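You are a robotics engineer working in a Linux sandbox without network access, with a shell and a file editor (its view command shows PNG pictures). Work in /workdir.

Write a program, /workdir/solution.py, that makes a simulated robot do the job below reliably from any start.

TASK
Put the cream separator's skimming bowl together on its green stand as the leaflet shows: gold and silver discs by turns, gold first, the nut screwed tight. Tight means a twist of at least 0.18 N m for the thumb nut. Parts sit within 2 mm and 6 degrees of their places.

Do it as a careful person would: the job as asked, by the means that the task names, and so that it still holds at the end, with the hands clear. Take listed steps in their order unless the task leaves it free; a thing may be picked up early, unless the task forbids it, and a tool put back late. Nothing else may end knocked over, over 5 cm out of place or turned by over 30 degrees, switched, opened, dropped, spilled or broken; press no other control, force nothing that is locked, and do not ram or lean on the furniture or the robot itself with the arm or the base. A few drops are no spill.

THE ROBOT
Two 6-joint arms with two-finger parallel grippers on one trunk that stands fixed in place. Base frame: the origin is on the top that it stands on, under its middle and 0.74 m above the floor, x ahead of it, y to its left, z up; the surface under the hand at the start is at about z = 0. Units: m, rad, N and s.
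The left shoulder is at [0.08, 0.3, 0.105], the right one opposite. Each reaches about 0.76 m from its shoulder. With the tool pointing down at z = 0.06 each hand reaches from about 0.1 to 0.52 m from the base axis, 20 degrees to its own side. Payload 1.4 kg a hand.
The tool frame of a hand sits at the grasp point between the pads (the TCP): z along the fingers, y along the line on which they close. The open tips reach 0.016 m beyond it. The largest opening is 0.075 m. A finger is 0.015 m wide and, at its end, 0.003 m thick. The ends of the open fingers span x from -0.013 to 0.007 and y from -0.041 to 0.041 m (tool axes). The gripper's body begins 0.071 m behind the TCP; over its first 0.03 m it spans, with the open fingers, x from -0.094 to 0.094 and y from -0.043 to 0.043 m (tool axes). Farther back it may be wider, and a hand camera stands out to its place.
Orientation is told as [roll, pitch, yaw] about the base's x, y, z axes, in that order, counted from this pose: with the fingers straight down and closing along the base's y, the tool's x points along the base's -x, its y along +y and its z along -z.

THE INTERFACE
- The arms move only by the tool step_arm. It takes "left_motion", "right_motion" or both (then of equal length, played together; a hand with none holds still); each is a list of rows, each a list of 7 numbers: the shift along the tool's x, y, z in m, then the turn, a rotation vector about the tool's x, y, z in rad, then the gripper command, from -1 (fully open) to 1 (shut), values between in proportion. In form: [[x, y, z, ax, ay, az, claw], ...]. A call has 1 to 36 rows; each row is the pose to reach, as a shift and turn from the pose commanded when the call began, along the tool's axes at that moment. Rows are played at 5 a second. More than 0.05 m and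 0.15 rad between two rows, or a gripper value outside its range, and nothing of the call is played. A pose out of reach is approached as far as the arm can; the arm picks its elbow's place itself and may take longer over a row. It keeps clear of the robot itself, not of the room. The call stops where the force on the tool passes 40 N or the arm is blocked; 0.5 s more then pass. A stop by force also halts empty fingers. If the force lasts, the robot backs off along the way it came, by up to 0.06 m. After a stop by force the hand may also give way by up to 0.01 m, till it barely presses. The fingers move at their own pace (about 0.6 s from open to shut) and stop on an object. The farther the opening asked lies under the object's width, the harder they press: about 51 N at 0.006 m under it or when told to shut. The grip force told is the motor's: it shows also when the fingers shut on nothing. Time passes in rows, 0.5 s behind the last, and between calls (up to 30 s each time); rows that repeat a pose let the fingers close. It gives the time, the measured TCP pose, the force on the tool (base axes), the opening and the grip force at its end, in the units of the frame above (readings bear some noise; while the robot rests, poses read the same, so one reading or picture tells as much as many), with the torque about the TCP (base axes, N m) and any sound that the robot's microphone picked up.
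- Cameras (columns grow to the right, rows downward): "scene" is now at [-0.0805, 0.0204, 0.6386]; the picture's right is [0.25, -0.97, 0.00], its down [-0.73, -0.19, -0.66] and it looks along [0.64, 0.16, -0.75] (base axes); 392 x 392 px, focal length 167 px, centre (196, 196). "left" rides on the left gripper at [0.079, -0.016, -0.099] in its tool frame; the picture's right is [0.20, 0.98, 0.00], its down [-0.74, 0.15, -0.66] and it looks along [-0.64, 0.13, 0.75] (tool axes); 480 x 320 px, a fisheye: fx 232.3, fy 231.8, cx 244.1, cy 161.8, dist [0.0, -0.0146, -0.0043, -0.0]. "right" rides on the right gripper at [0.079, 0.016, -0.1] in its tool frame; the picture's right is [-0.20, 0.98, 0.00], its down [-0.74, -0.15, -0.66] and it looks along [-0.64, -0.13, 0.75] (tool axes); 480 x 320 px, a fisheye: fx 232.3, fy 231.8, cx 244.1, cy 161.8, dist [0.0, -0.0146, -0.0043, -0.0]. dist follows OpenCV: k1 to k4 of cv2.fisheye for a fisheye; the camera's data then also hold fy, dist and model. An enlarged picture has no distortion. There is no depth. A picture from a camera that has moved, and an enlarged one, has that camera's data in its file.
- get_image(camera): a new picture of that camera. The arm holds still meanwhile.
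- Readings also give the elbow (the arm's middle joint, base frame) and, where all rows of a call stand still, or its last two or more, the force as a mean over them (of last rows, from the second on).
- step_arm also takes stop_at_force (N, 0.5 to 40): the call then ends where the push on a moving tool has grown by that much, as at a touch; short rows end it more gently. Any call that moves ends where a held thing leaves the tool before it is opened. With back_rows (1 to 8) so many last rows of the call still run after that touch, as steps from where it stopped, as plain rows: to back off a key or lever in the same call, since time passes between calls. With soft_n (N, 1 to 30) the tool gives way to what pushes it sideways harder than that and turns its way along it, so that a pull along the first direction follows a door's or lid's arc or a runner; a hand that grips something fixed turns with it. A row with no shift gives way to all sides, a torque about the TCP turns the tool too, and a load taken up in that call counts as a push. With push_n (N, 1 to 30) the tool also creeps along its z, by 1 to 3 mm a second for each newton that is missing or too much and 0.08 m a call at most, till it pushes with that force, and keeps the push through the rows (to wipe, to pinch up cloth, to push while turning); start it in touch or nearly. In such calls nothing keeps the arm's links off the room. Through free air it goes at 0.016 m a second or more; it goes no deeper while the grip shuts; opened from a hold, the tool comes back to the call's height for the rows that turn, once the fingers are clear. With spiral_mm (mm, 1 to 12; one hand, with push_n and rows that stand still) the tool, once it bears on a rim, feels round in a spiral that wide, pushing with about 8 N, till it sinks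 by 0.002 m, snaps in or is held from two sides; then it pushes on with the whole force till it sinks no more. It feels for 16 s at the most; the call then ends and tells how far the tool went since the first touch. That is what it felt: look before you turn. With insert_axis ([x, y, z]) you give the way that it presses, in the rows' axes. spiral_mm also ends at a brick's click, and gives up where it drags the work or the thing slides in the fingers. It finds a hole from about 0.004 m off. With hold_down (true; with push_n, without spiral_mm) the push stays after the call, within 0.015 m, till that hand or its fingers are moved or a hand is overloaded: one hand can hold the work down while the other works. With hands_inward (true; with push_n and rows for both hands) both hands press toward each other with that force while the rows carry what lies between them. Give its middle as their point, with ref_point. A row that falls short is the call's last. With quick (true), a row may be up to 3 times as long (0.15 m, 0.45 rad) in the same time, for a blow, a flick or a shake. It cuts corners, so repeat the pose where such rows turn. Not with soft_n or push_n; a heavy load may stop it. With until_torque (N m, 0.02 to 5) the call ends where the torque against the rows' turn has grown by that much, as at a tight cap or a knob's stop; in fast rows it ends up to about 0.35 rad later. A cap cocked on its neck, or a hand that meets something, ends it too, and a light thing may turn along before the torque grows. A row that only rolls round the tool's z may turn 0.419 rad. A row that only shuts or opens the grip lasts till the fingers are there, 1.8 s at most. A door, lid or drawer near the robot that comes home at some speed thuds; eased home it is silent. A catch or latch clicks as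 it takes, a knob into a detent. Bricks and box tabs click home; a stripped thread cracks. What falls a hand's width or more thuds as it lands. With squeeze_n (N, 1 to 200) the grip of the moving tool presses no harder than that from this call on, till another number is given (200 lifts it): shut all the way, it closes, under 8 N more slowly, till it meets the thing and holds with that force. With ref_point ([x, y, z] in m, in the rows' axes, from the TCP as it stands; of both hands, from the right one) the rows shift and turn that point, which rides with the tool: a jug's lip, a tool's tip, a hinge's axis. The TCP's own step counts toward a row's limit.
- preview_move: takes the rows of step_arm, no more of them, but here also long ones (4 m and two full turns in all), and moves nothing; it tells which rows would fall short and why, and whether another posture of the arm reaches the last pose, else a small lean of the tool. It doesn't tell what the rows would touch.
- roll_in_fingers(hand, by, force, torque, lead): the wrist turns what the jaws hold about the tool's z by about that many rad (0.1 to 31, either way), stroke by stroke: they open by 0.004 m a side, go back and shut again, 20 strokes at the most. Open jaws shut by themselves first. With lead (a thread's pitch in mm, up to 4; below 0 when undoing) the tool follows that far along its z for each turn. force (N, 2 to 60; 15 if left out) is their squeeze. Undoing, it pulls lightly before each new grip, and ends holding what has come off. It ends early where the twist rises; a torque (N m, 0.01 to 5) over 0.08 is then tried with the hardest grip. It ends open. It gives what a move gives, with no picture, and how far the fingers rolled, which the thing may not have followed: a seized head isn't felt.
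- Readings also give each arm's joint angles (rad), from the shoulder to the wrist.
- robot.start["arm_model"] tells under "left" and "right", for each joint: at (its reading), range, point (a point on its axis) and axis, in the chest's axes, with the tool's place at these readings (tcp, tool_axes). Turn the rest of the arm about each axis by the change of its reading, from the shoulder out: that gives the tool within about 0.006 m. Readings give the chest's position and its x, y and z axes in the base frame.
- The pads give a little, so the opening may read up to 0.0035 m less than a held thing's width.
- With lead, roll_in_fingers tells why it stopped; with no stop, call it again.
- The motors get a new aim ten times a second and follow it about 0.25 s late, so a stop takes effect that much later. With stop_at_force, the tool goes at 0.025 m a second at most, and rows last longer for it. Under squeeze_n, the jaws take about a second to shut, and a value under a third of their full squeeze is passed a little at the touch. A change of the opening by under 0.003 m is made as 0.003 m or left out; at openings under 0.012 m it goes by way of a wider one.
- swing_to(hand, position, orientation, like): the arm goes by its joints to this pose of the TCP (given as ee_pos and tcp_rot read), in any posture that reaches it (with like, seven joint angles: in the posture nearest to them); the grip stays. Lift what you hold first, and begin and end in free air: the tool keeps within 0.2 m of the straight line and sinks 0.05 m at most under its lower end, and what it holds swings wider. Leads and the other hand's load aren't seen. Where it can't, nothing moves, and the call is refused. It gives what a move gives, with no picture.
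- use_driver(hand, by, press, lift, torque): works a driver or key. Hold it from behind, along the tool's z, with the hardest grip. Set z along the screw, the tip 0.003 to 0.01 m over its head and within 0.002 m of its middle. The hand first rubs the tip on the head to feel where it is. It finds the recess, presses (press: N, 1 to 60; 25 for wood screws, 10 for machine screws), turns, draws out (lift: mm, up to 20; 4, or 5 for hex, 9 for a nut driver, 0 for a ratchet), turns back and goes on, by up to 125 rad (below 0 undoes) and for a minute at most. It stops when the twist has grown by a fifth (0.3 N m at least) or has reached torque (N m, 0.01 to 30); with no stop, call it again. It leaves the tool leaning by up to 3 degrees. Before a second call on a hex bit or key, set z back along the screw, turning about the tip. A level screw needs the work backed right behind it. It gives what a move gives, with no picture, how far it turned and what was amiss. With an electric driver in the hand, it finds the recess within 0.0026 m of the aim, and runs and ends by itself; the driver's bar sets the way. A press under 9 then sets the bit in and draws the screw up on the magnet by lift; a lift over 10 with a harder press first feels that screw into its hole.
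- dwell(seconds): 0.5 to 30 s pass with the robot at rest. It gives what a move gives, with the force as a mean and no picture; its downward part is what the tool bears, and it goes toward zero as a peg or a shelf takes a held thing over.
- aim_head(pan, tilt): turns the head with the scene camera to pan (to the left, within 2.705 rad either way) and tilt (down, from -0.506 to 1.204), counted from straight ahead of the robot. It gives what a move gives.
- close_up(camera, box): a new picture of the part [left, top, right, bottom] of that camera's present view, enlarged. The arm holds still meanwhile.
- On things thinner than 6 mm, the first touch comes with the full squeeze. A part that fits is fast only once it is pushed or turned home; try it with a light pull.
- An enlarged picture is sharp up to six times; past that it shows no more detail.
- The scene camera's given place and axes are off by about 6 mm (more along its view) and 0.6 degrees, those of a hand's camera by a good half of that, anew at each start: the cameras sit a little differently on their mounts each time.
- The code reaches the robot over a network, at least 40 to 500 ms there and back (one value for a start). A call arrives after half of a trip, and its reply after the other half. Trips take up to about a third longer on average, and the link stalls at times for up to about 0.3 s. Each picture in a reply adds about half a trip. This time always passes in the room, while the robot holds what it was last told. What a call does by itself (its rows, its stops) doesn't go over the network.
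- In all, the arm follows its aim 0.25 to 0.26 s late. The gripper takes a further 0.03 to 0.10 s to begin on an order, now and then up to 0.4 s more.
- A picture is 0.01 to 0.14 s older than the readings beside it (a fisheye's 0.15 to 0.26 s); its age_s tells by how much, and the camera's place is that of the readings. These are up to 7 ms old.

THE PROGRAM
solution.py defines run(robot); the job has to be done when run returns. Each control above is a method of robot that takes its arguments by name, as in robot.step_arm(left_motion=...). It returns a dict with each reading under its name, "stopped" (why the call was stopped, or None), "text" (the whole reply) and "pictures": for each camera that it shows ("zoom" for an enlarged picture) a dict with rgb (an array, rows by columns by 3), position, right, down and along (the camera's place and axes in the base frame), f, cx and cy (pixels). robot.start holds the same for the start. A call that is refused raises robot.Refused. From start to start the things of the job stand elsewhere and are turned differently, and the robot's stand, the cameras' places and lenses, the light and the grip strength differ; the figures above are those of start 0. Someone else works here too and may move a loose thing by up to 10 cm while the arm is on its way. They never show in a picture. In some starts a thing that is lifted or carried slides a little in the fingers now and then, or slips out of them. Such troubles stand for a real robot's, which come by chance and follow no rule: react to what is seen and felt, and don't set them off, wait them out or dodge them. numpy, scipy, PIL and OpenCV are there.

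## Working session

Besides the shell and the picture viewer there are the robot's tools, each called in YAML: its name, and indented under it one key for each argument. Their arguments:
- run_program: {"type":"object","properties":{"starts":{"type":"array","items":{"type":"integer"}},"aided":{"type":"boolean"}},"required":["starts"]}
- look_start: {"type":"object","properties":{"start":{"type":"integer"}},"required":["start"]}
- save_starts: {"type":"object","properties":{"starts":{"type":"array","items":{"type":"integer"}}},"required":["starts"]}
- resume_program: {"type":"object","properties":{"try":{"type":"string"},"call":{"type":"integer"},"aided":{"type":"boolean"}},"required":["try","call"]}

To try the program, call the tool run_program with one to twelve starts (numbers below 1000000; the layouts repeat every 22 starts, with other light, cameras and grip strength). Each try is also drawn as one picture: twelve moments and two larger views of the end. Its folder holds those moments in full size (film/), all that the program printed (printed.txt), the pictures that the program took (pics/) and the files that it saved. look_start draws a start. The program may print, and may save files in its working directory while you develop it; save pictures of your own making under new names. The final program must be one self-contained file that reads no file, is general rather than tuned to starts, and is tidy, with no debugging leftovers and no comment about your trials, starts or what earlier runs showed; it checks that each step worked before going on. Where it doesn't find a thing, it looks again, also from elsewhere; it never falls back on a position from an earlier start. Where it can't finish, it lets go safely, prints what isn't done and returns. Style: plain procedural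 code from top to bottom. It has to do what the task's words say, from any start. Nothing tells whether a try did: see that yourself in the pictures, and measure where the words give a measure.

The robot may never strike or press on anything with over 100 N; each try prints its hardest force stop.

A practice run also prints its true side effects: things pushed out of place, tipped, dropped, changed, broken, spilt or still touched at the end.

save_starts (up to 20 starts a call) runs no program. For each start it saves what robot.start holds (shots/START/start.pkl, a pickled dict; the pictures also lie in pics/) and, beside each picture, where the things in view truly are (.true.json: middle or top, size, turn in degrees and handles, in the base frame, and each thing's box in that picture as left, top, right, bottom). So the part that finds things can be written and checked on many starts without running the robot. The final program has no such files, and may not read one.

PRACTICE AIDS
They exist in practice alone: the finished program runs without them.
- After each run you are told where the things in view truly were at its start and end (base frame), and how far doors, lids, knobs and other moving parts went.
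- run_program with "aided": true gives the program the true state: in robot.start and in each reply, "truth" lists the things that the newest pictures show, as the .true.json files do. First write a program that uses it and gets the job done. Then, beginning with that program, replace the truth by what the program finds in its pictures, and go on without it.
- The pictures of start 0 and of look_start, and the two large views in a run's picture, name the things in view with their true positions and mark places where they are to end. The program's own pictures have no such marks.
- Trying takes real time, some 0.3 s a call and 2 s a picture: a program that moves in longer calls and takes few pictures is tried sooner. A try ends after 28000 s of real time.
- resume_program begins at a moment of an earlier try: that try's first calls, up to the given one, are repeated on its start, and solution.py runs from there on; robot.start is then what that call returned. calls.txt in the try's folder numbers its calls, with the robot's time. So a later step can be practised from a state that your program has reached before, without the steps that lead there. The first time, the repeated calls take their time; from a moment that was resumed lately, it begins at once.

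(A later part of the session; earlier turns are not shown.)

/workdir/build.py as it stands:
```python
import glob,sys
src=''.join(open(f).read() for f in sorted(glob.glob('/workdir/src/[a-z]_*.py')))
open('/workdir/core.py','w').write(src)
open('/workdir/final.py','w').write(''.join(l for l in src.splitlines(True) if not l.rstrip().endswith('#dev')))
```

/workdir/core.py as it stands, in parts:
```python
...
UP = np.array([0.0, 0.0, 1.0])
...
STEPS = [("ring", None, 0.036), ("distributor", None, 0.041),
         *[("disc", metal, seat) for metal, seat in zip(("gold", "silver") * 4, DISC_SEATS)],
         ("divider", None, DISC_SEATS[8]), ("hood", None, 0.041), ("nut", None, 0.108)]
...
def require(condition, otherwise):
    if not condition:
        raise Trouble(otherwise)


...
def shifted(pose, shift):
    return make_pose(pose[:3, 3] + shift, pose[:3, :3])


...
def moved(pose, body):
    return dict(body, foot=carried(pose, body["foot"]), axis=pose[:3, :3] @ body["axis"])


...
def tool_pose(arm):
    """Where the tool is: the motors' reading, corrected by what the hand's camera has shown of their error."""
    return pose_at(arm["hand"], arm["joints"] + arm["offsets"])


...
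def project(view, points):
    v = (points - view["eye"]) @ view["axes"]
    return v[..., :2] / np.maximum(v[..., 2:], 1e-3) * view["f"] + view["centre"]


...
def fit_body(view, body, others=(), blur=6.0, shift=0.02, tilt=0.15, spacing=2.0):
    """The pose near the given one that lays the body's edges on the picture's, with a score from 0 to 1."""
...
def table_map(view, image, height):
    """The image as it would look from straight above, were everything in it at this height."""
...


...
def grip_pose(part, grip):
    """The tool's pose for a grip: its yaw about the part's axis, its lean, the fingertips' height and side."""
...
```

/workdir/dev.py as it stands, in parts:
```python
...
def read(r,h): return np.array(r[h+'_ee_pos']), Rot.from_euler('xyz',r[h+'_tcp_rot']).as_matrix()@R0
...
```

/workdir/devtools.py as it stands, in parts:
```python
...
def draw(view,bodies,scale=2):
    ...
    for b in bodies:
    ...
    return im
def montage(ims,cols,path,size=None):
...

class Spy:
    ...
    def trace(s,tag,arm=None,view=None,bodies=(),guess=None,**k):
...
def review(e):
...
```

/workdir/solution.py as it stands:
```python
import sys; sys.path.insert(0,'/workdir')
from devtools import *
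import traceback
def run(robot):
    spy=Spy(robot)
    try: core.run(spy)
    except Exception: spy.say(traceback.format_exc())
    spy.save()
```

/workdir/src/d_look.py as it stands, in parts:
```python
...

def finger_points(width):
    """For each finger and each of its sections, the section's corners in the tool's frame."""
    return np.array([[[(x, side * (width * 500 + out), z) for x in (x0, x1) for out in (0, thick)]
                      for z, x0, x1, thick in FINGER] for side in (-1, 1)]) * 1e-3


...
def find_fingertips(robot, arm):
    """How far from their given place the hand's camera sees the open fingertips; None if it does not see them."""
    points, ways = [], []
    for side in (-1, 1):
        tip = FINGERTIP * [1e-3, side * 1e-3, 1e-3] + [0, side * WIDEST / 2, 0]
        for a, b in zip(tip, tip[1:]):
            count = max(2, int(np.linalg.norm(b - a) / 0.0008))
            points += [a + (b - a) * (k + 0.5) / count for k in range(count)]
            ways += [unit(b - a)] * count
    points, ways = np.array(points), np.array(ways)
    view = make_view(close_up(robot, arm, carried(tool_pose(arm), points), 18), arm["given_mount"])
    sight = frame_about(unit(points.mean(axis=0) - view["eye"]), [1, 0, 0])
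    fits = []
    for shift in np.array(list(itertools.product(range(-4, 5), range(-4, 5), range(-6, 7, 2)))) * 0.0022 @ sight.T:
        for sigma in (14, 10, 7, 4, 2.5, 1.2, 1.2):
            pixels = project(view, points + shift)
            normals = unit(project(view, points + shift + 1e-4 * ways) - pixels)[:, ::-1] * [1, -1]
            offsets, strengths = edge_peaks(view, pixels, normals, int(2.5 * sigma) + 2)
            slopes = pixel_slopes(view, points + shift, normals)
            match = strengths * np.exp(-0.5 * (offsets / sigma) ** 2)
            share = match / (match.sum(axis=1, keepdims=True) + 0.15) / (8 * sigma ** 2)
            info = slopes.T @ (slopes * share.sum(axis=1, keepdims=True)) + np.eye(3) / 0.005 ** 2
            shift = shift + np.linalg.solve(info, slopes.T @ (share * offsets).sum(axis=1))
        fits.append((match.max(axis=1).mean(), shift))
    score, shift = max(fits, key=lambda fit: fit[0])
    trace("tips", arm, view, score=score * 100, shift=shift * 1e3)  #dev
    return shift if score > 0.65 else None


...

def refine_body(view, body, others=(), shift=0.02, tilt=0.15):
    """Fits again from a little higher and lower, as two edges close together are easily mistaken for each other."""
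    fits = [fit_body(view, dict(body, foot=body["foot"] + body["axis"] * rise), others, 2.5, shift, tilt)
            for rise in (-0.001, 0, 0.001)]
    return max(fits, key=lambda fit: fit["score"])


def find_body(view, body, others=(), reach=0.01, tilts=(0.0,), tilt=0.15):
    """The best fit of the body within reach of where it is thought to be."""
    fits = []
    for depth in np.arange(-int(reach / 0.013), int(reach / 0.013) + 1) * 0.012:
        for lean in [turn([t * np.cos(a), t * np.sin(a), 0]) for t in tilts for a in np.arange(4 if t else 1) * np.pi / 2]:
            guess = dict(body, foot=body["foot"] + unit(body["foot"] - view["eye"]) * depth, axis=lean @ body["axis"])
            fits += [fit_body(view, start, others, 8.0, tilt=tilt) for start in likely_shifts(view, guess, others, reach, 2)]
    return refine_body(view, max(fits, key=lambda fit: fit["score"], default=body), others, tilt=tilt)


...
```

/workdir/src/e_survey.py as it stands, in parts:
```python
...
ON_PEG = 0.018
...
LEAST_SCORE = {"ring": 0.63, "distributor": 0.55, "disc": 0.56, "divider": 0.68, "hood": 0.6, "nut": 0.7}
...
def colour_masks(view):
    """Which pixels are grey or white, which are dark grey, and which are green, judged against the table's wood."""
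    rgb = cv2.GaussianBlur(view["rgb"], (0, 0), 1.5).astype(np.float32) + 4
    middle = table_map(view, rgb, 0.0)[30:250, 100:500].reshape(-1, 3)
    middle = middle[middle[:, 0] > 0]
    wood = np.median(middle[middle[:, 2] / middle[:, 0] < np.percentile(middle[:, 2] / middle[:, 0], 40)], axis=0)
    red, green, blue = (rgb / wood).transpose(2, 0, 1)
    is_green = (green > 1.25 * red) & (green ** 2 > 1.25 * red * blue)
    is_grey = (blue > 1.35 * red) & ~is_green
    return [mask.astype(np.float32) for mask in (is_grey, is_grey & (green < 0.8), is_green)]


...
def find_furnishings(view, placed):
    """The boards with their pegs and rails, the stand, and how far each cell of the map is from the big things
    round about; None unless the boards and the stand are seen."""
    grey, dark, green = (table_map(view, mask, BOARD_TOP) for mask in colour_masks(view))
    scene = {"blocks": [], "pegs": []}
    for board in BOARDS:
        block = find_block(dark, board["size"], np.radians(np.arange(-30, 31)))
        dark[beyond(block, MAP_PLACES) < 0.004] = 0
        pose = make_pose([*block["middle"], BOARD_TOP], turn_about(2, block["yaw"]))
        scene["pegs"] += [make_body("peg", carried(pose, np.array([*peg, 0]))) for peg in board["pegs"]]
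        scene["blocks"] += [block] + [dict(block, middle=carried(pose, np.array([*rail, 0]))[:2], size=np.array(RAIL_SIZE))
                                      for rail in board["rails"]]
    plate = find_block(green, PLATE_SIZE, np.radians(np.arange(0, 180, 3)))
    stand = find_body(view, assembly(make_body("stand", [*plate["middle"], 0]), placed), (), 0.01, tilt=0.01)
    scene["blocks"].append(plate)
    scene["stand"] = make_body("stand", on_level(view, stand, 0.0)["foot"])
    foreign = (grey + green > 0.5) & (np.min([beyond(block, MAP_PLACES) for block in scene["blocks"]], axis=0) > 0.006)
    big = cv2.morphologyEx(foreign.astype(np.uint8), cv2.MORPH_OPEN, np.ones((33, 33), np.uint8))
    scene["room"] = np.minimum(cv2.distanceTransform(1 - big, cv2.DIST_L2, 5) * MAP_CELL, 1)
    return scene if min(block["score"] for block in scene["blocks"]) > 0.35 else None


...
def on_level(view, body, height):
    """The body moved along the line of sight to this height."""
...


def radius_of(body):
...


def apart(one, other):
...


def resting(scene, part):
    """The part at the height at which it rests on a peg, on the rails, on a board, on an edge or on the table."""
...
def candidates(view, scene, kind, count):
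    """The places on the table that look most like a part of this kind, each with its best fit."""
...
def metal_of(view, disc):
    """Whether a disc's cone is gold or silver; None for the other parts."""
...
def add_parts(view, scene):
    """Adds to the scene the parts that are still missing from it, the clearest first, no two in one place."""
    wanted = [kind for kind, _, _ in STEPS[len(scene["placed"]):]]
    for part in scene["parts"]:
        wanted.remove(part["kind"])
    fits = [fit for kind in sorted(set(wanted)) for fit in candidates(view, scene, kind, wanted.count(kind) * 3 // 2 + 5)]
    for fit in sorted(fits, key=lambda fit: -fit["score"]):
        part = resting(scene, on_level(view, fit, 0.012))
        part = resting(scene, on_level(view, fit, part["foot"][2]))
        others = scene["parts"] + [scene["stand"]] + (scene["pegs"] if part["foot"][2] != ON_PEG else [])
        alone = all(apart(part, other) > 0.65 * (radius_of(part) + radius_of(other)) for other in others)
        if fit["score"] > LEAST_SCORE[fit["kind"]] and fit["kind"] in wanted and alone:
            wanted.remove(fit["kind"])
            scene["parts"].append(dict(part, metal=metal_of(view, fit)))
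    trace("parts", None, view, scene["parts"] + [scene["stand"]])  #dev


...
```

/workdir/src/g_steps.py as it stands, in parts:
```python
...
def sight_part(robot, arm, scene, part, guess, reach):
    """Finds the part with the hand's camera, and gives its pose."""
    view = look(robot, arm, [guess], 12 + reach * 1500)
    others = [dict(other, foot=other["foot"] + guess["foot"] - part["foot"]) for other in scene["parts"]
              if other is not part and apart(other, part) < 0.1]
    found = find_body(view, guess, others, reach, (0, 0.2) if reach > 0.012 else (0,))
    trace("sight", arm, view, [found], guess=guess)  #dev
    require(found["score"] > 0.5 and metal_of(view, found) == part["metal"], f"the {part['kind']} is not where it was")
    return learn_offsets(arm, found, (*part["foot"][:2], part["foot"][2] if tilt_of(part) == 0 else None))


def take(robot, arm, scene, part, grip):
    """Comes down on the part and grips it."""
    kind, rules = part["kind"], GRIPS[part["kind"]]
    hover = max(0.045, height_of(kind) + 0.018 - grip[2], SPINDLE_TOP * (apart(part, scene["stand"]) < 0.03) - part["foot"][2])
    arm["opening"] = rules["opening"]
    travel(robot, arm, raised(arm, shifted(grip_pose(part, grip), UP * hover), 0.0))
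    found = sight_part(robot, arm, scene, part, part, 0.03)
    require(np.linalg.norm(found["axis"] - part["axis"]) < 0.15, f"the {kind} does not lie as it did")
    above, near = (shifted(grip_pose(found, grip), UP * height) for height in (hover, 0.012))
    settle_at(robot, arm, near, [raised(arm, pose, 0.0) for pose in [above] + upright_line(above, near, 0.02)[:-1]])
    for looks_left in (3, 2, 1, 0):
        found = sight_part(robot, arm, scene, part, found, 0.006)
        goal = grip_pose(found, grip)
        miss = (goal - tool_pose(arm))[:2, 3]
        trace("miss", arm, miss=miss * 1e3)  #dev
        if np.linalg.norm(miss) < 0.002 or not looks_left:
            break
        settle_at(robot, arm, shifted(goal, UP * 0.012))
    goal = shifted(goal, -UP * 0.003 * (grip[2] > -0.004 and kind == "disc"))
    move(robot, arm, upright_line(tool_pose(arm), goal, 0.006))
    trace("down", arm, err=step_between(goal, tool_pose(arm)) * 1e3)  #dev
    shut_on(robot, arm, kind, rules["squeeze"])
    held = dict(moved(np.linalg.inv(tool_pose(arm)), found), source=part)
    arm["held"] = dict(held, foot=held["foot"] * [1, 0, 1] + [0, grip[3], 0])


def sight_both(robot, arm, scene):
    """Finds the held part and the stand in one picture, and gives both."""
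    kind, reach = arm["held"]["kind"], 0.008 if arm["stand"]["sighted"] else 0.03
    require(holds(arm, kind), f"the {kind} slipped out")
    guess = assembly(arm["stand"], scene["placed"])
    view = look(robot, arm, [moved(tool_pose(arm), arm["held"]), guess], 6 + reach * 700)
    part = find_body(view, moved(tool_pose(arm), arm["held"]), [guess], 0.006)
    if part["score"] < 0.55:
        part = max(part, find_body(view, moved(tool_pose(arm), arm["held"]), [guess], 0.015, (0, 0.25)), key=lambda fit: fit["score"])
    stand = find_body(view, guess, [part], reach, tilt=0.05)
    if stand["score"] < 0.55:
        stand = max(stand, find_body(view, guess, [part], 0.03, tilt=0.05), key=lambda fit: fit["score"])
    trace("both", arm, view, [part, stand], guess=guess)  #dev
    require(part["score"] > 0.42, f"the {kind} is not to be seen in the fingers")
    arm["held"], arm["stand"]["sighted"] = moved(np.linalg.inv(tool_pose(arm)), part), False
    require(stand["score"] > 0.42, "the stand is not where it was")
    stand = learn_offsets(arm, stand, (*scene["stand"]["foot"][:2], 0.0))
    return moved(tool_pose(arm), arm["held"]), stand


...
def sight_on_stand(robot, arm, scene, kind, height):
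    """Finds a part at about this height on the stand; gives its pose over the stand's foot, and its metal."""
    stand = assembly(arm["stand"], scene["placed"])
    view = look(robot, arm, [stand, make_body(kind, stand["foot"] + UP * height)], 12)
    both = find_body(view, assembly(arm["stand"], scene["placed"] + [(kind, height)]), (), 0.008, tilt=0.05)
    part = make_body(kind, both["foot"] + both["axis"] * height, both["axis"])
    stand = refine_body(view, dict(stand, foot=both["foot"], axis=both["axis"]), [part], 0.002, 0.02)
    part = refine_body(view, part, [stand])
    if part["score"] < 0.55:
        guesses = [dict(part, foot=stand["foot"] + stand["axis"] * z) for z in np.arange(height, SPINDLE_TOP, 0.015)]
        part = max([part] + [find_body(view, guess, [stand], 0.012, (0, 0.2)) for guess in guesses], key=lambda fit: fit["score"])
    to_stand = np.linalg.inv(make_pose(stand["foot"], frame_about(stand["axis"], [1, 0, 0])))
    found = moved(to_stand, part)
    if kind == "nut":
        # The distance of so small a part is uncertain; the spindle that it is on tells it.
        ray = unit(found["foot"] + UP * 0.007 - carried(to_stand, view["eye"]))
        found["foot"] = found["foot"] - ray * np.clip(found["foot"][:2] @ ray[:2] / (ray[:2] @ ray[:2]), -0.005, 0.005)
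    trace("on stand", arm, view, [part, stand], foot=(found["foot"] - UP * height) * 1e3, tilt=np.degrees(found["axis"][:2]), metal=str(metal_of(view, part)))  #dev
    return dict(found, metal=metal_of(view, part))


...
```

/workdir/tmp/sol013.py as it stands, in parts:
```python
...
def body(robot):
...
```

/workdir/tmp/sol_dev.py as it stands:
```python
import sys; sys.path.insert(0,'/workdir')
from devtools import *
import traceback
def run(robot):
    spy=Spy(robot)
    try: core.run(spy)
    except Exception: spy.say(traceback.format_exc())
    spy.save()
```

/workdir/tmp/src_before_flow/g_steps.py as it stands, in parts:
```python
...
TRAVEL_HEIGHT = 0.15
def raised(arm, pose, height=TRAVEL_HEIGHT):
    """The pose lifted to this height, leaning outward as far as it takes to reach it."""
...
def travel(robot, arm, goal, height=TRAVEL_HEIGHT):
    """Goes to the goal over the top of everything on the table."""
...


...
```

```bash
cd /workdir; python - <<'E'
def sub(p,*pairs):
    s=open(p).read()
    for a,b in pairs:
        assert s.count(a)==1,(p,a,s.count(a))
        s=s.replace(a,b)
    open(p,'w').write(s)
sub('src/d_look.py',
('''            fits += [fit_body(view, start, others, 8.0, tilt=tilt) for start in likely_shifts(view, guess, others, reach, 2)]
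    return refine_body(view, max(fits, key=lambda fit: fit["score"], default=body), others, tilt=tilt)
''','''            fits += [fit_body(view, start, others, blur, tilt=tilt)
                     for start in likely_shifts(view, guess, others, reach, 2) for blur in (4.0, 9.0)]
    return refine_body(view, best_fit(fits or [body]), others, tilt=tilt)


def find_nearby(view, body, others):
    """Finds a body whose pose is well known; where it does not fit there, searches farther."""
    found = find_body(view, body, others, 0.006)
    return found if found["score"] > 0.62 else best_fit([found, find_body(view, body, others, 0.015, ANY_TILT)])
'''),
('''def refine_body(''','''def best_fit(fits):
    return max(fits, key=lambda fit: fit.get("score", 0.0))


def refine_body('''),
('''    fits = [fit_body(view, dict(body, foot=body["foot"] + body["axis"] * rise), others, 2.5, shift, tilt)
            for rise in (-0.001, 0, 0.001)]
    return max(fits, key=lambda fit: fit["score"])
''','''    return best_fit([fit_body(view, dict(body, foot=body["foot"] + body["axis"] * rise), others, 2.5, shift, tilt)
                     for rise in (-0.001, 0, 0.001)])
'''),
('''def finger_points(width):''','''ANY_TILT = (0.0, 0.1, 0.2)


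def finger_points(width):'''),
('return shift if score > 0.65 else None','return shift if score > 0.72 else None'),
)
sub('src/e_survey.py',('''    return max(fits, key=lambda fit: fit["score"])
''','''    return best_fit(fits)
'''))
sub('src/g_steps.py',
('''    found = find_body(view, guess, others, reach, (0, 0.2) if reach > 0.012 else (0,))
''','''    found = find_body(view, guess, others, reach, ANY_TILT) if reach > 0.01 else find_nearby(view, guess, others)
'''),
('require(found["score"] > 0.5 and metal_of(view, found) == part["metal"]','require(found["score"] > 0.55 and metal_of(view, found) == part["metal"]'),
('''    arm["opening"] = rules["opening"]
    travel(robot, arm, raised(arm, shifted(grip_pose(part, grip), UP * hover), 0.0))
    found = sight_part(robot, arm, scene, part, part, 0.03)
''','''    arm["opening"] = rules["opening"]
    found, over = part, TRAVEL_HEIGHT
    # An arm whose readings have not been corrected yet looks from higher up first.
    for height in [hover + 0.045] * (not arm["sightings"]) + [hover]:
        travel(robot, arm, raised(arm, shifted(grip_pose(found, grip), UP * height), 0.0), over)
        found, over = sight_part(robot, arm, scene, part, found, 0.03 if arm["sightings"] else 0.04), 0.0
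'''),
('''    part = find_body(view, moved(tool_pose(arm), arm["held"]), [guess], 0.006)
    if part["score"] < 0.55:
        part = max(part, find_body(view, moved(tool_pose(arm), arm["held"]), [guess], 0.015, (0, 0.25)), key=lambda fit: fit["score"])
''','''    part = find_nearby(view, moved(tool_pose(arm), arm["held"]), [guess])
'''),
('''        stand = max(stand, find_body(view, guess, [part], 0.03, tilt=0.05), key=lambda fit: fit["score"])
''','''        stand = best_fit([stand, find_body(view, guess, [part], 0.03, tilt=0.05)])
'''),
('''        part = max([part] + [find_body(view, guess, [stand], 0.012, (0, 0.2)) for guess in guesses], key=lambda fit: fit["score"])
''','''        part = best_fit([part] + [find_body(view, guess, [stand], 0.012, ANY_TILT) for guess in guesses])
'''),
)
E
python build.py; python - <<'E'
import sys; sys.path.insert(0,'/workdir')
from devtools import *
import collections
S=collections.defaultdict(list)
for run in ('019_start30','019_start34','017_start1','017_start15'):
  L=pickle.load(open(f'runs/{run}/log.pkl','rb'))['views']
  for e in L:
    if e['tag'] in('sight','both','on stand') and e['n']<290 and not(run.startswith('017') and e['n']>260):
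        S[e['tag'],e['bodies'][0]['kind']].append(e['bodies'][0]['score'])
        if len(e['bodies'])>1:S[e['tag'],'stand'].append(e['bodies'][1]['score'])
for k in sorted(S): print(k,len(S[k]),np.round(np.sort(S[k])[:4],2),round(np.median(S[k]),2))
E
cat tmp/sv2.py
```

```text
('both', 'disc') 74 [0.63 0.64 0.64 0.65] 0.73
('both', 'distributor') 7 [0.64 0.65 0.69 0.69] 0.69
('both', 'divider') 9 [0.75 0.77 0.77 0.78] 0.79
('both', 'hood') 12 [0.78 0.79 0.81 0.81] 0.82
('both', 'nut') 9 [0.8  0.8  0.81 0.84] 0.85
('both', 'ring') 18 [0.59 0.59 0.65 0.66] 0.67
('both', 'stand') 129 [0.49 0.49 0.53 0.55] 0.71
('on stand', 'disc') 32 [0.61 0.67 0.67 0.67] 0.73
('on stand', 'distributor') 4 [0.77 0.78 0.8  0.81] 0.79
('on stand', 'divider') 4 [0.76 0.79 0.83 0.84] 0.81
('on stand', 'hood') 4 [0.78 0.8  0.84 0.85] 0.82
('on stand', 'nut') 16 [0.78 0.8  0.8  0.82] 0.85
('on stand', 'ring') 4 [0.68 0.68 0.74 0.77] 0.71
('on stand', 'stand') 64 [0.61 0.62 0.63 0.64] 0.74
('sight', 'disc') 66 [0.62 0.62 0.68 0.68] 0.76
('sight', 'distributor') 9 [0.7  0.73 0.73 0.74] 0.74
('sight', 'divider') 8 [0.85 0.86 0.88 0.88] 0.89
('sight', 'hood') 9 [0.74 0.76 0.8  0.81] 0.81
('sight', 'nut') 8 [0.72 0.73 0.75 0.79] 0.8
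('sight', 'ring') 9 [0.44 0.74 0.74 0.77] 0.77
import sys;sys.path.insert(0,'/workdir')
from devtools import *
from multiprocessing import Pool
P=pickle.load(open('tmp/panos.pkl','rb'))
W=['ring','distributor']+['disc']*8+['divider','hood','nut']
def job(s):
    cv2.setNumThreads(1)
    t=time.time();v=review(P[s]);T=scene_from_truth(truth_of(s%22));S=find_furnishings(v);o=[]
    if S is None: return f'{s} none',None
    S['parts']=find_parts(v,S,W);d0=(S["stand"]["foot"]-T["stand"]["foot"])
    o.append(f'== {s} t{time.time()-t:.1f} n{len(S["parts"])} stand {np.round(d0[:2]*1e3)} '+' '.join('%.2f'%b['score'] for b in S['blocks'] if b['size'][1]>.01))
    for b in S['parts']:
        q=min(T['parts'],key=lambda q:apart(q,b));d=(b['foot']-q['foot']-d0)*1e3;e=np.degrees(np.linalg.norm(b['axis']-q['axis']))
        bad=q['kind']!=b['kind'] or q['colour']!=b['metal']
        if bad or abs(d[2])>1.5 or e>3 or np.linalg.norm(d)>13 or b['score']<.64 or room_at(S,b['foot'])<.06: o.append(f"   {'BAD' if bad else ''} {b['kind']} {b['score']:.2f} d{np.round(d)} z{q['foot'][2]*1e3:.0f} tilt {np.degrees(tilt_of(q)):.0f}/{np.degrees(tilt_of(b)):.0f} err {e:.0f} room {room_at(S,b['foot'])*1e3:.0f}")
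    return '\n'.join(o),S
if __name__=='__main__':
    with Pool(2) as p: R=p.map(job,list(P))
    print('\n'.join(r[0] for r in R));pickle.dump(dict(zip(P,[r[1] for r in R])),open('tmp/scenes.pkl','wb'))
```

```bash
cd /workdir; sed -i "s/S=find_furnishings(v);o=\[\]/S=find_furnishings(v,[]);o=[]/; s/S\['parts'\]=find_parts(v,S,W);/S.update(parts=[],placed=[]);core.trace=lambda *a,**k:0;add_parts(v,S);/" tmp/sv2.py; python - <<'E'
import pickle
P=pickle.load(open('/workdir/tmp/panos.pkl','rb'))
for run in ('019_start30','019_start34'):
    L=pickle.load(open(f'/workdir/runs/{run}/log.pkl','rb'))['views']
    P[int(run.split('start')[1])]=[e for e in L if e['tag']=='parts'][0]
pickle.dump(P,open('/workdir/tmp/panos.pkl','wb'))
E
python tmp/sv2.py; cat > tmp/r3.py <<'E'
import sys; sys.path.insert(0,'/workdir')
from devtools import *
ims=[]
for run in ('019_start30','019_start34','017_start1','017_start15'):
  L=pickle.load(open(f'runs/{run}/log.pkl','rb'))['views']
  for i,e in enumerate(L):
    if e['tag']=='both' and e['bodies'][1]['score']<.58: ims.append(draw(review(e),e['bodies']));print(run,i)
montage(ims[:8],4,'tmp/a.png',450)
E
python tmp/r3.py
```

```text
== 1 t8.6 n13 stand [ 6. 10.] 0.65 0.63 0.67
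    disc 0.73 d[2. 3. 0.] z18 tilt 0/0 err 0 room 56
    disc 0.65 d[ 5.  7. -0.] z7 tilt 15/14 err 1 room 46
== 2 t8.9 n13 stand [21. -1.] 0.54 0.56 0.66
== 4 t8.8 n13 stand [-0.  2.] 0.75 0.78 0.73
== 5 t8.5 n13 stand [6. 3.] 0.69 0.71 0.68
    disc 0.79 d[-2. -3.  0.] z5 tilt 10/10 err 4 room 311
== 6 t8.6 n13 stand [-2.  3.] 0.66 0.71 0.58
    disc 0.73 d[-1. -1.  0.] z18 tilt 0/0 err 0 room 52
== 7 t8.6 n13 stand [-15.  -0.] 0.66 0.69 0.67
    disc 0.74 d[ 2. -1.  0.] z4 tilt 9/9 err 3 room 311
    disc 0.73 d[ 1. -1. -0.] z7 tilt 14/13 err 5 room 119
== 8 t8.7 n13 stand [3. 0.] 0.75 0.73 0.69
    disc 0.64 d[-3.  1.  1.] z7 tilt 14/15 err 3 room 128
    distributor 0.63 d[ 1. -3.  0.] z8 tilt 0/0 err 0 room 584
== 9 t8.8 n13 stand [-4.  1.] 0.63 0.72 0.62
== 10 t8.3 n13 stand [-9.  3.] 0.66 0.66 0.67
    disc 0.78 d[-1. -1. -0.] z5 tilt 10/10 err 5 room 330
    disc 0.77 d[-1.  0.  0.] z18 tilt 0/0 err 0 room 52
    disc 0.76 d[-0.  1.  0.] z18 tilt 0/0 err 0 room 52
== 11 t8.5 n13 stand [-4. -5.] 0.70 0.69 0.60
    distributor 0.63 d[4. 3. 0.] z8 tilt 0/0 err 0 room 404
== 12 t8.8 n13 stand [-9. -3.] 0.58 0.58 0.64
    disc 0.75 d[-0. -5.  0.] z18 tilt 0/0 err 0 room 58
    disc 0.67 d[ 5. -7.  0.] z7 tilt 14/15 err 7 room 94
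    disc 0.63 d[ 0. -7.  0.] z8 tilt 0/0 err 0 room 56
== 15 t9.3 n13 stand [ 1. 11.] 0.72 0.76 0.69
    hood 0.77 d[ 0. -2.  0.] z5 tilt 10/11 err 4 room 215
    disc 0.71 d[1. 2. 0.] z18 tilt 0/0 err 0 room 54
    disc 0.69 d[ 3.  4. -0.] z5 tilt 11/11 err 0 room 54
== 30 t8.9 n13 stand [3. 4.] 0.76 0.75 0.64
    disc 0.72 d[-2. -5.  1.] z7 tilt 14/16 err 7 room 85
== 34 t8.8 n13 stand [-17.  -7.] 0.58 0.54 0.65
    disc 0.67 d[  2. -11.   0.] z7 tilt 14/15 err 9 room 92
   BAD disc 0.64 d[ 105. -259.   -8.] z8 tilt 0/0 err 0 room 312
019_start30 59
017_start1 60
017_start1 61
017_start15 56
017_start15 57
017_start15 58
017_start15 62
017_start15 63
```

View /workdir/tmp/a.png

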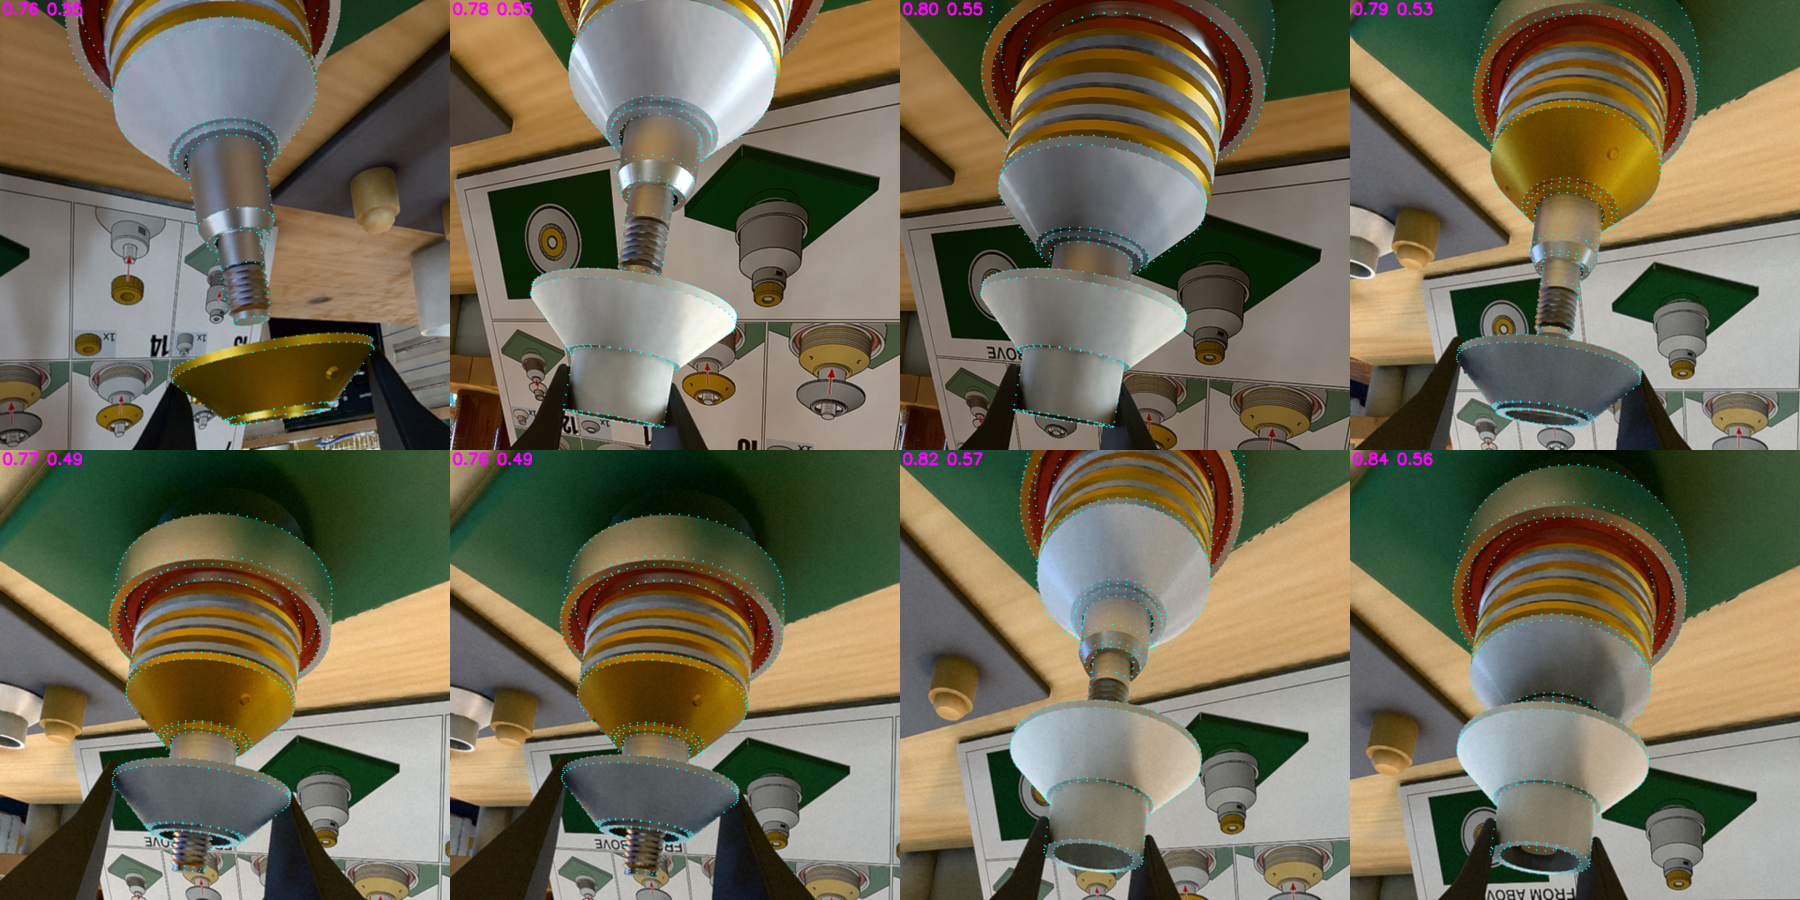

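```bash
cd /workdir; cat > tmp/r3.py <<'E'
import sys; sys.path.insert(0,'/workdir')
from devtools import *
P=pickle.load(open('tmp/panos.pkl','rb'));S=pickle.load(open('tmp/scenes.pkl','rb'))[34]
v=review(P[34]);im=draw(v,S['parts'],1)
for p in S['parts']: cv2.putText(im,'%.2f'%p['score'],tuple(int(x) for x in project(v,p['foot'])+[20,20]),0,.6,(255,0,255),2)
cv2.imwrite('tmp/a.png',im[...,::-1]);print(im.shape,[(p['kind'],p['metal'],p['foot'].round(3),round(p['score'],2)) for p in S['parts'] if p['score']<.66])
E
python tmp/r3.py
```

```text
(770, 1158, 3) [('disc', 'gold', array([ 0.583, -0.5  ,  0.   ]), 0.64)]
```

View /workdir/tmp/a.png

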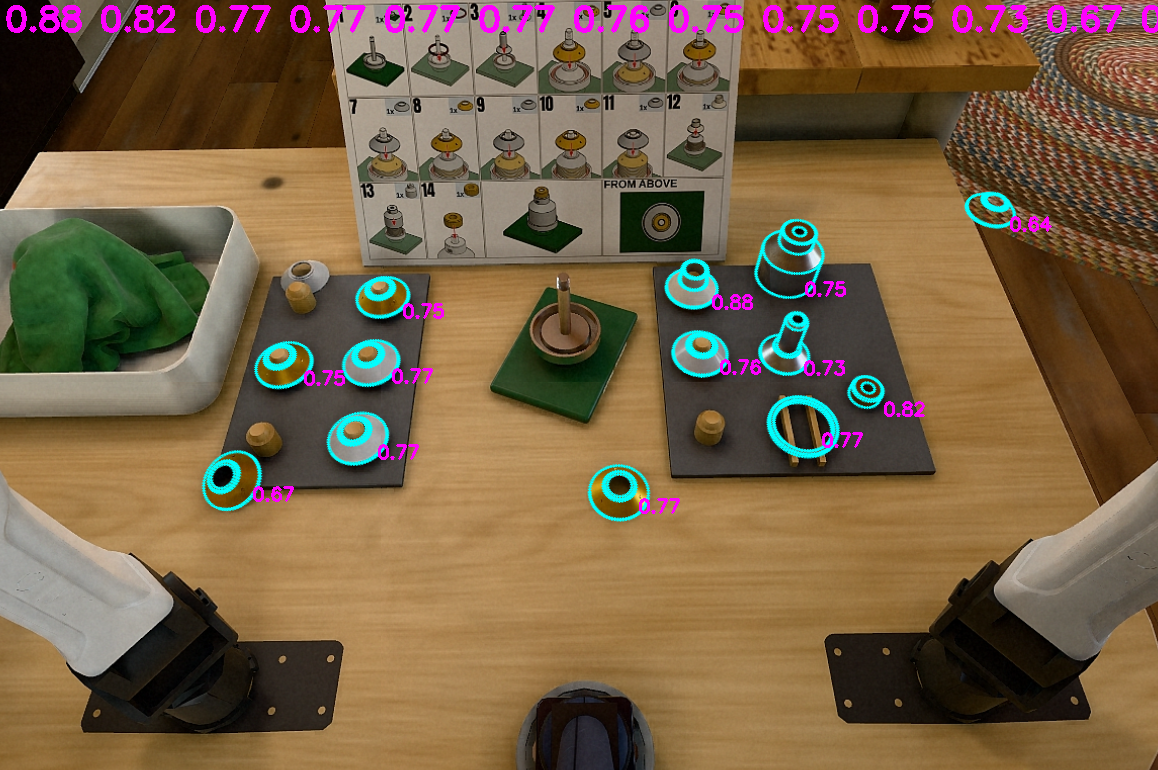

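```bash
cd /workdir; cat > tmp/r3.py <<'E'
import sys; sys.path.insert(0,'/workdir')
from devtools import *
P=pickle.load(open('tmp/panos.pkl','rb'));ims=[]
for s in (34,1,2,7,9,12):
    v=review(P[s])
    g=np.linalg.norm(cv2.morphologyEx(v['tone'],cv2.MORPH_GRADIENT,np.ones((3,3))),axis=2)
    busy=cv2.blur((g>.08).astype(np.float32),(21,21))
    m=table_map(v,busy,0.008);big=cv2.morphologyEx((m>.6).astype(np.uint8),cv2.MORPH_OPEN,np.ones((33,33),np.uint8))
    im=table_map(v,v['rgb'],0.008);im=np.vstack([im,np.dstack([m*255,m*255,big*255]).astype(np.uint8)]);ims.append(im)
montage(ims,3,'tmp/a.png',520)
E
python tmp/r3.py
```

```text
(no output)
```

View /workdir/tmp/a.png

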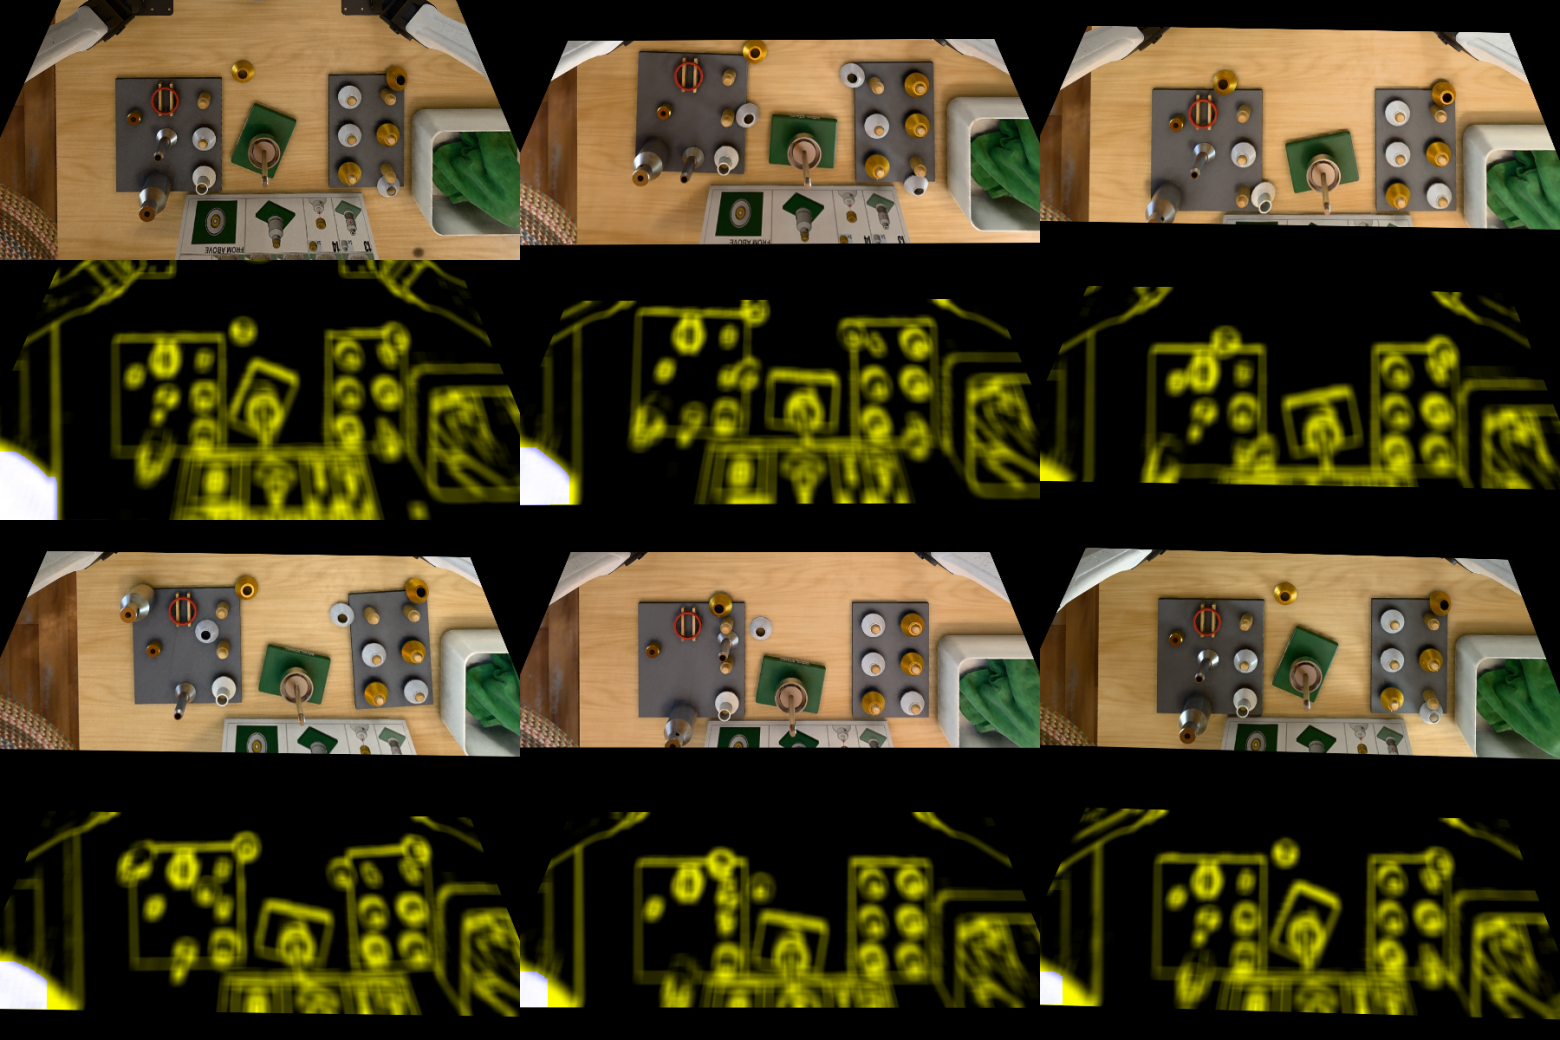

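```bash
cd /workdir; cat > tmp/ed.py <<'E'
def sub(p,*pairs):
    p='/workdir/src/'+p;s=open(p).read()
    for a,b in pairs:
        assert s.count(a)==1,(p,a,s.count(a))
        s=s.replace(a,b)
    open(p,'w').write(s)
E
python - <<'E'
import sys;sys.path.insert(0,'/workdir/tmp')
from ed import sub
s=open('/workdir/src/e_survey.py').read()
old=s[s.index('    wanted = [kind for kind, _, _ in STEPS'):s.index('    trace("parts"')]
sub('e_survey.py',
('''    """Which pixels are grey or white, which are dark grey, and which are green, judged against the table's wood."""''',
'''    """Which pixels are grey or white, dark grey, green, and patterned, judged against the table's wood."""'''),
('''    return [mask.astype(np.float32) for mask in (is_grey, is_grey & (green < 0.8), is_green)]''',
'''    contrast = np.linalg.norm(cv2.morphologyEx(view["tone"], cv2.MORPH_GRADIENT, np.ones((3, 3))), axis=2)
    is_patterned = cv2.blur((contrast > max(0.08, 2 * np.median(contrast))).astype(np.float32), (21, 21)) > 0.6
    return [mask.astype(np.float32) for mask in (is_grey, is_grey & (green < 0.8), is_green, is_patterned)]'''),
('grey, dark, green = (table_map','grey, dark, green, patterned = (table_map'),
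('''    big = cv2.morphologyEx(foreign.astype(np.uint8), cv2.MORPH_OPEN, np.ones((33, 33), np.uint8))
''','''    big = np.max([cv2.morphologyEx(mask.astype(np.uint8), cv2.MORPH_OPEN, np.ones((33, 33), np.uint8))
                  for mask in (foreign, patterned > 0.5)], axis=0)
'''),
(old,'''    wanted, parts = [step[:2] for step in STEPS[len(scene["placed"]):]], []
    for part in scene["parts"]:
        wanted.remove((part["kind"], part["metal"]))
    kinds = [kind for kind, _ in wanted]
    for fit in [fit for kind in sorted(set(kinds)) for fit in candidates(view, scene, kind, kinds.count(kind) * 3 // 2 + 5)]:
        part = resting(scene, on_level(view, fit, 0.012))
        part = resting(scene, on_level(view, fit, part["foot"][2]))
        doubt = sum(0.04 for _, thing, _ in scene["failures"] if thing["kind"] == part["kind"] and apart(thing, part) < 0.015)
        parts.append(dict(part, metal=metal_of(view, fit), score=fit["score"] - doubt))
    for part in sorted(parts, key=lambda part: -part["score"]):
        others = scene["parts"] + [scene["stand"]] + (scene["pegs"] if part["foot"][2] != ON_PEG else [])
        alone = all(apart(part, other) > 0.65 * (radius_of(part) + radius_of(other)) for other in others)
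        if part["score"] > LEAST_SCORE[part["kind"]] and (part["kind"], part["metal"]) in wanted and alone:
            wanted.remove((part["kind"], part["metal"]))
            scene["parts"].append(part)
'''))
E
python build.py; sed -i "s/S.update(parts=\[\],placed=\[\])/S.update(parts=[],placed=[],failures=[])/" tmp/sv2.py; python tmp/sv2.py | grep -E "==|BAD|0\.[56][0-9] d"
```

```text
== 1 t9.4 n13 stand [ 6. 10.] 0.65 0.63 0.67
    disc 0.65 d[ 5.  7. -0.] z7 tilt 15/14 err 1 room 46
== 2 t9.5 n13 stand [21. -1.] 0.54 0.56 0.66
== 4 t9.3 n13 stand [-0.  2.] 0.75 0.78 0.73
== 5 t8.8 n13 stand [6. 3.] 0.69 0.71 0.68
== 6 t9.0 n13 stand [-2.  3.] 0.66 0.71 0.58
== 7 t9.0 n13 stand [-15.  -0.] 0.66 0.69 0.67
== 8 t9.1 n13 stand [3. 0.] 0.75 0.73 0.69
    disc 0.64 d[-3.  1.  1.] z7 tilt 14/15 err 3 room 128
    distributor 0.63 d[ 1. -3.  0.] z8 tilt 0/0 err 0 room 362
== 9 t8.4 n13 stand [-4.  1.] 0.63 0.72 0.62
== 10 t8.8 n13 stand [-9.  3.] 0.66 0.66 0.67
== 11 t8.6 n13 stand [-4. -5.] 0.70 0.69 0.60
    distributor 0.63 d[4. 3. 0.] z8 tilt 0/0 err 0 room 369
== 12 t8.6 n13 stand [-9. -3.] 0.58 0.58 0.64
    disc 0.67 d[ 5. -7.  0.] z7 tilt 14/15 err 7 room 94
    disc 0.63 d[ 0. -7.  0.] z8 tilt 0/0 err 0 room 56
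== 15 t8.6 n13 stand [ 1. 11.] 0.72 0.76 0.69
    disc 0.69 d[ 3.  4. -0.] z5 tilt 11/11 err 0 room 54
== 30 t8.8 n13 stand [3. 4.] 0.76 0.75 0.64
== 34 t8.9 n13 stand [-17.  -7.] 0.58 0.54 0.65
    disc 0.67 d[  2. -11.   0.] z7 tilt 14/15 err 9 room 92
    disc 0.63 d[ -8. -10.   0.] z8 tilt 0/0 err 0 room 58
```

```bash
cd /workdir
cp tmp/sol_dev.py solution.py
```

```text
(no output)
```

run_program:
  starts: [53,44]
  aided: true

```text
start 53: the program ran to its end; ended at 593 s after 285 calls; force stops 0; side effects: none; picture: runs/020_start53/film.png
truly, at the start (base frame, m): bowl stand middle [0.434, 0.023, 0.061], turned -100.0 degrees; rubber ring middle [0.287, -0.214, 0.02], turned -90.0 degrees; distributor middle [0.328, -0.124, 0.037], turned -75.0 degrees; studded disc middle [0.287, 0.303, 0.026], turned -90.0 degrees; plain disc middle [0.377, 0.213, 0.026], turned -50.0 degrees; studded disc middle [0.467, 0.213, 0.026], turned -10.0 degrees; plain disc middle [0.287, 0.213, 0.026], turned 30.0 degrees; studded disc middle [0.247, -0.141, 0.016], turned 112.0 degrees; plain disc middle [0.467, 0.303, 0.026], turned 110.0 degrees; studded disc middle [0.377, 0.303, 0.026], turned 150.0 degrees; plain disc middle [0.305, -0.047, 0.008], turned 2.0 degrees; dividing disc middle [0.467, -0.124, 0.033], turned -90.0 degrees; bowl hood middle [0.508, -0.227, 0.042], turned 68.0 degrees; thumb nut middle [0.347, -0.295, 0.015], turned -90.0 degrees; disc board middle [0.377, 0.258, 0.019], turned -90.0 degrees; hood board middle [0.377, -0.21, 0.019], turned -90.0 degrees
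truly, at the end (base frame, m): bowl stand middle [0.434, 0.023, 0.061], turned -100.0 degrees; studded disc middle [0.435, 0.023, 0.066], turned -155.0 degrees; plain disc middle [0.434, 0.024, 0.055], turned -70.0 degrees; studded disc middle [0.434, 0.023, 0.052], turned -33.0 degrees; plain disc middle [0.435, 0.023, 0.069], turned -5.0 degrees; plain disc middle [0.434, 0.024, 0.062], turned 63.0 degrees; studded disc middle [0.434, 0.024, 0.059], turned 114.0 degrees; plain disc middle [0.435, 0.024, 0.076], turned 20.0 degrees; dividing disc middle [0.434, 0.023, 0.087], turned -72.0 degrees; bowl hood middle [0.434, 0.024, 0.074], turned 97.0 degrees; thumb nut middle [0.434, 0.023, 0.115], turned -81.0 degrees; green t-shirt middle [0.442, 0.518, 0.038], its own corners (two of the hem, then the upper outer ends) [[0.372, 0.519, 0.006], [0.429, 0.518, 0.005], [0.469, 0.424, 0.005], [0.382, 0.6, 0.009]], the middle of its top edge [0.534, 0.512, 0.006], 21% lying open; wash pan middle [0.435, 0.515, 0.038], turned -90.0 degrees; disc board middle [0.377, 0.258, 0.019], turned -90.0 degrees; hood board middle [0.377, -0.21, 0.019], turned -90.0 degrees
The bowl is together and its nut is tight.

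start 44: the program ran to its end; ended at 551 s after 320 calls; force stops 0; side effects: none; picture: runs/020_start44/film.png
truly, at the start (base frame, m): bowl stand middle [0.441, 0.136, 0.061], turned -84.0 degrees; rubber ring middle [0.287, -0.114, 0.02], turned -90.0 degrees; distributor middle [0.39, -0.106, 0.037], turned -19.0 degrees; studded disc middle [0.231, 0.397, 0.016], turned -144.0 degrees; plain disc middle [0.346, 0.261, 0.016], turned 175.0 degrees; studded disc middle [0.446, 0.295, 0.026], turned -15.0 degrees; plain disc middle [0.247, 0.262, 0.015], turned 30.0 degrees; studded disc middle [0.222, -0.036, 0.012], turned -107.0 degrees; plain disc middle [0.453, 0.385, 0.026], turned 105.0 degrees; studded disc middle [0.364, 0.393, 0.026], turned 145.0 degrees; plain disc middle [0.377, -0.024, 0.026], turned -170.0 degrees; dividing disc middle [0.467, -0.024, 0.033], turned -90.0 degrees; bowl hood middle [0.474, -0.199, 0.042], turned 169.0 degrees; thumb nut middle [0.303, -0.196, 0.015], turned 149.0 degrees; disc board middle [0.36, 0.348, 0.019], turned -95.0 degrees; hood board middle [0.377, -0.11, 0.019], turned -90.0 degrees
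truly, at the end (base frame, m): bowl stand middle [0.441, 0.136, 0.061], turned -84.0 degrees; rubber ring middle [0.441, 0.136, 0.038], turned -52.0 degrees; studded disc middle [0.441, 0.137, 0.073], turned -150.0 degrees; plain disc middle [0.441, 0.136, 0.076], turned -172.0 degrees; studded disc middle [0.442, 0.136, 0.052], turned -37.0 degrees; plain disc middle [0.442, 0.136, 0.069], turned -38.0 degrees; plain disc middle [0.442, 0.136, 0.055], turned 70.0 degrees; studded disc middle [0.442, 0.136, 0.059], turned 106.0 degrees; plain disc middle [0.442, 0.137, 0.062], turned -148.0 degrees; dividing disc middle [0.441, 0.136, 0.087], turned -94.0 degrees; bowl hood middle [0.442, 0.136, 0.074], turned -169.0 degrees; thumb nut middle [0.441, 0.136, 0.115], turned 169.0 degrees; disc board middle [0.36, 0.348, 0.019], turned -95.0 degrees; green t-shirt middle [0.442, 0.618, 0.038], its own corners (two of the hem, then the upper outer ends) [[0.372, 0.619, 0.006], [0.429, 0.618, 0.005], [0.469, 0.524, 0.005], [0.382, 0.7, 0.009]], the middle of its top edge [0.534, 0.612, 0.006], 21% lying open; wash pan middle [0.435, 0.615, 0.038], turned -90.0 degrees
Trying again: the hood does not come in line with the spindle
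The bowl is together and its nut is tight.
```

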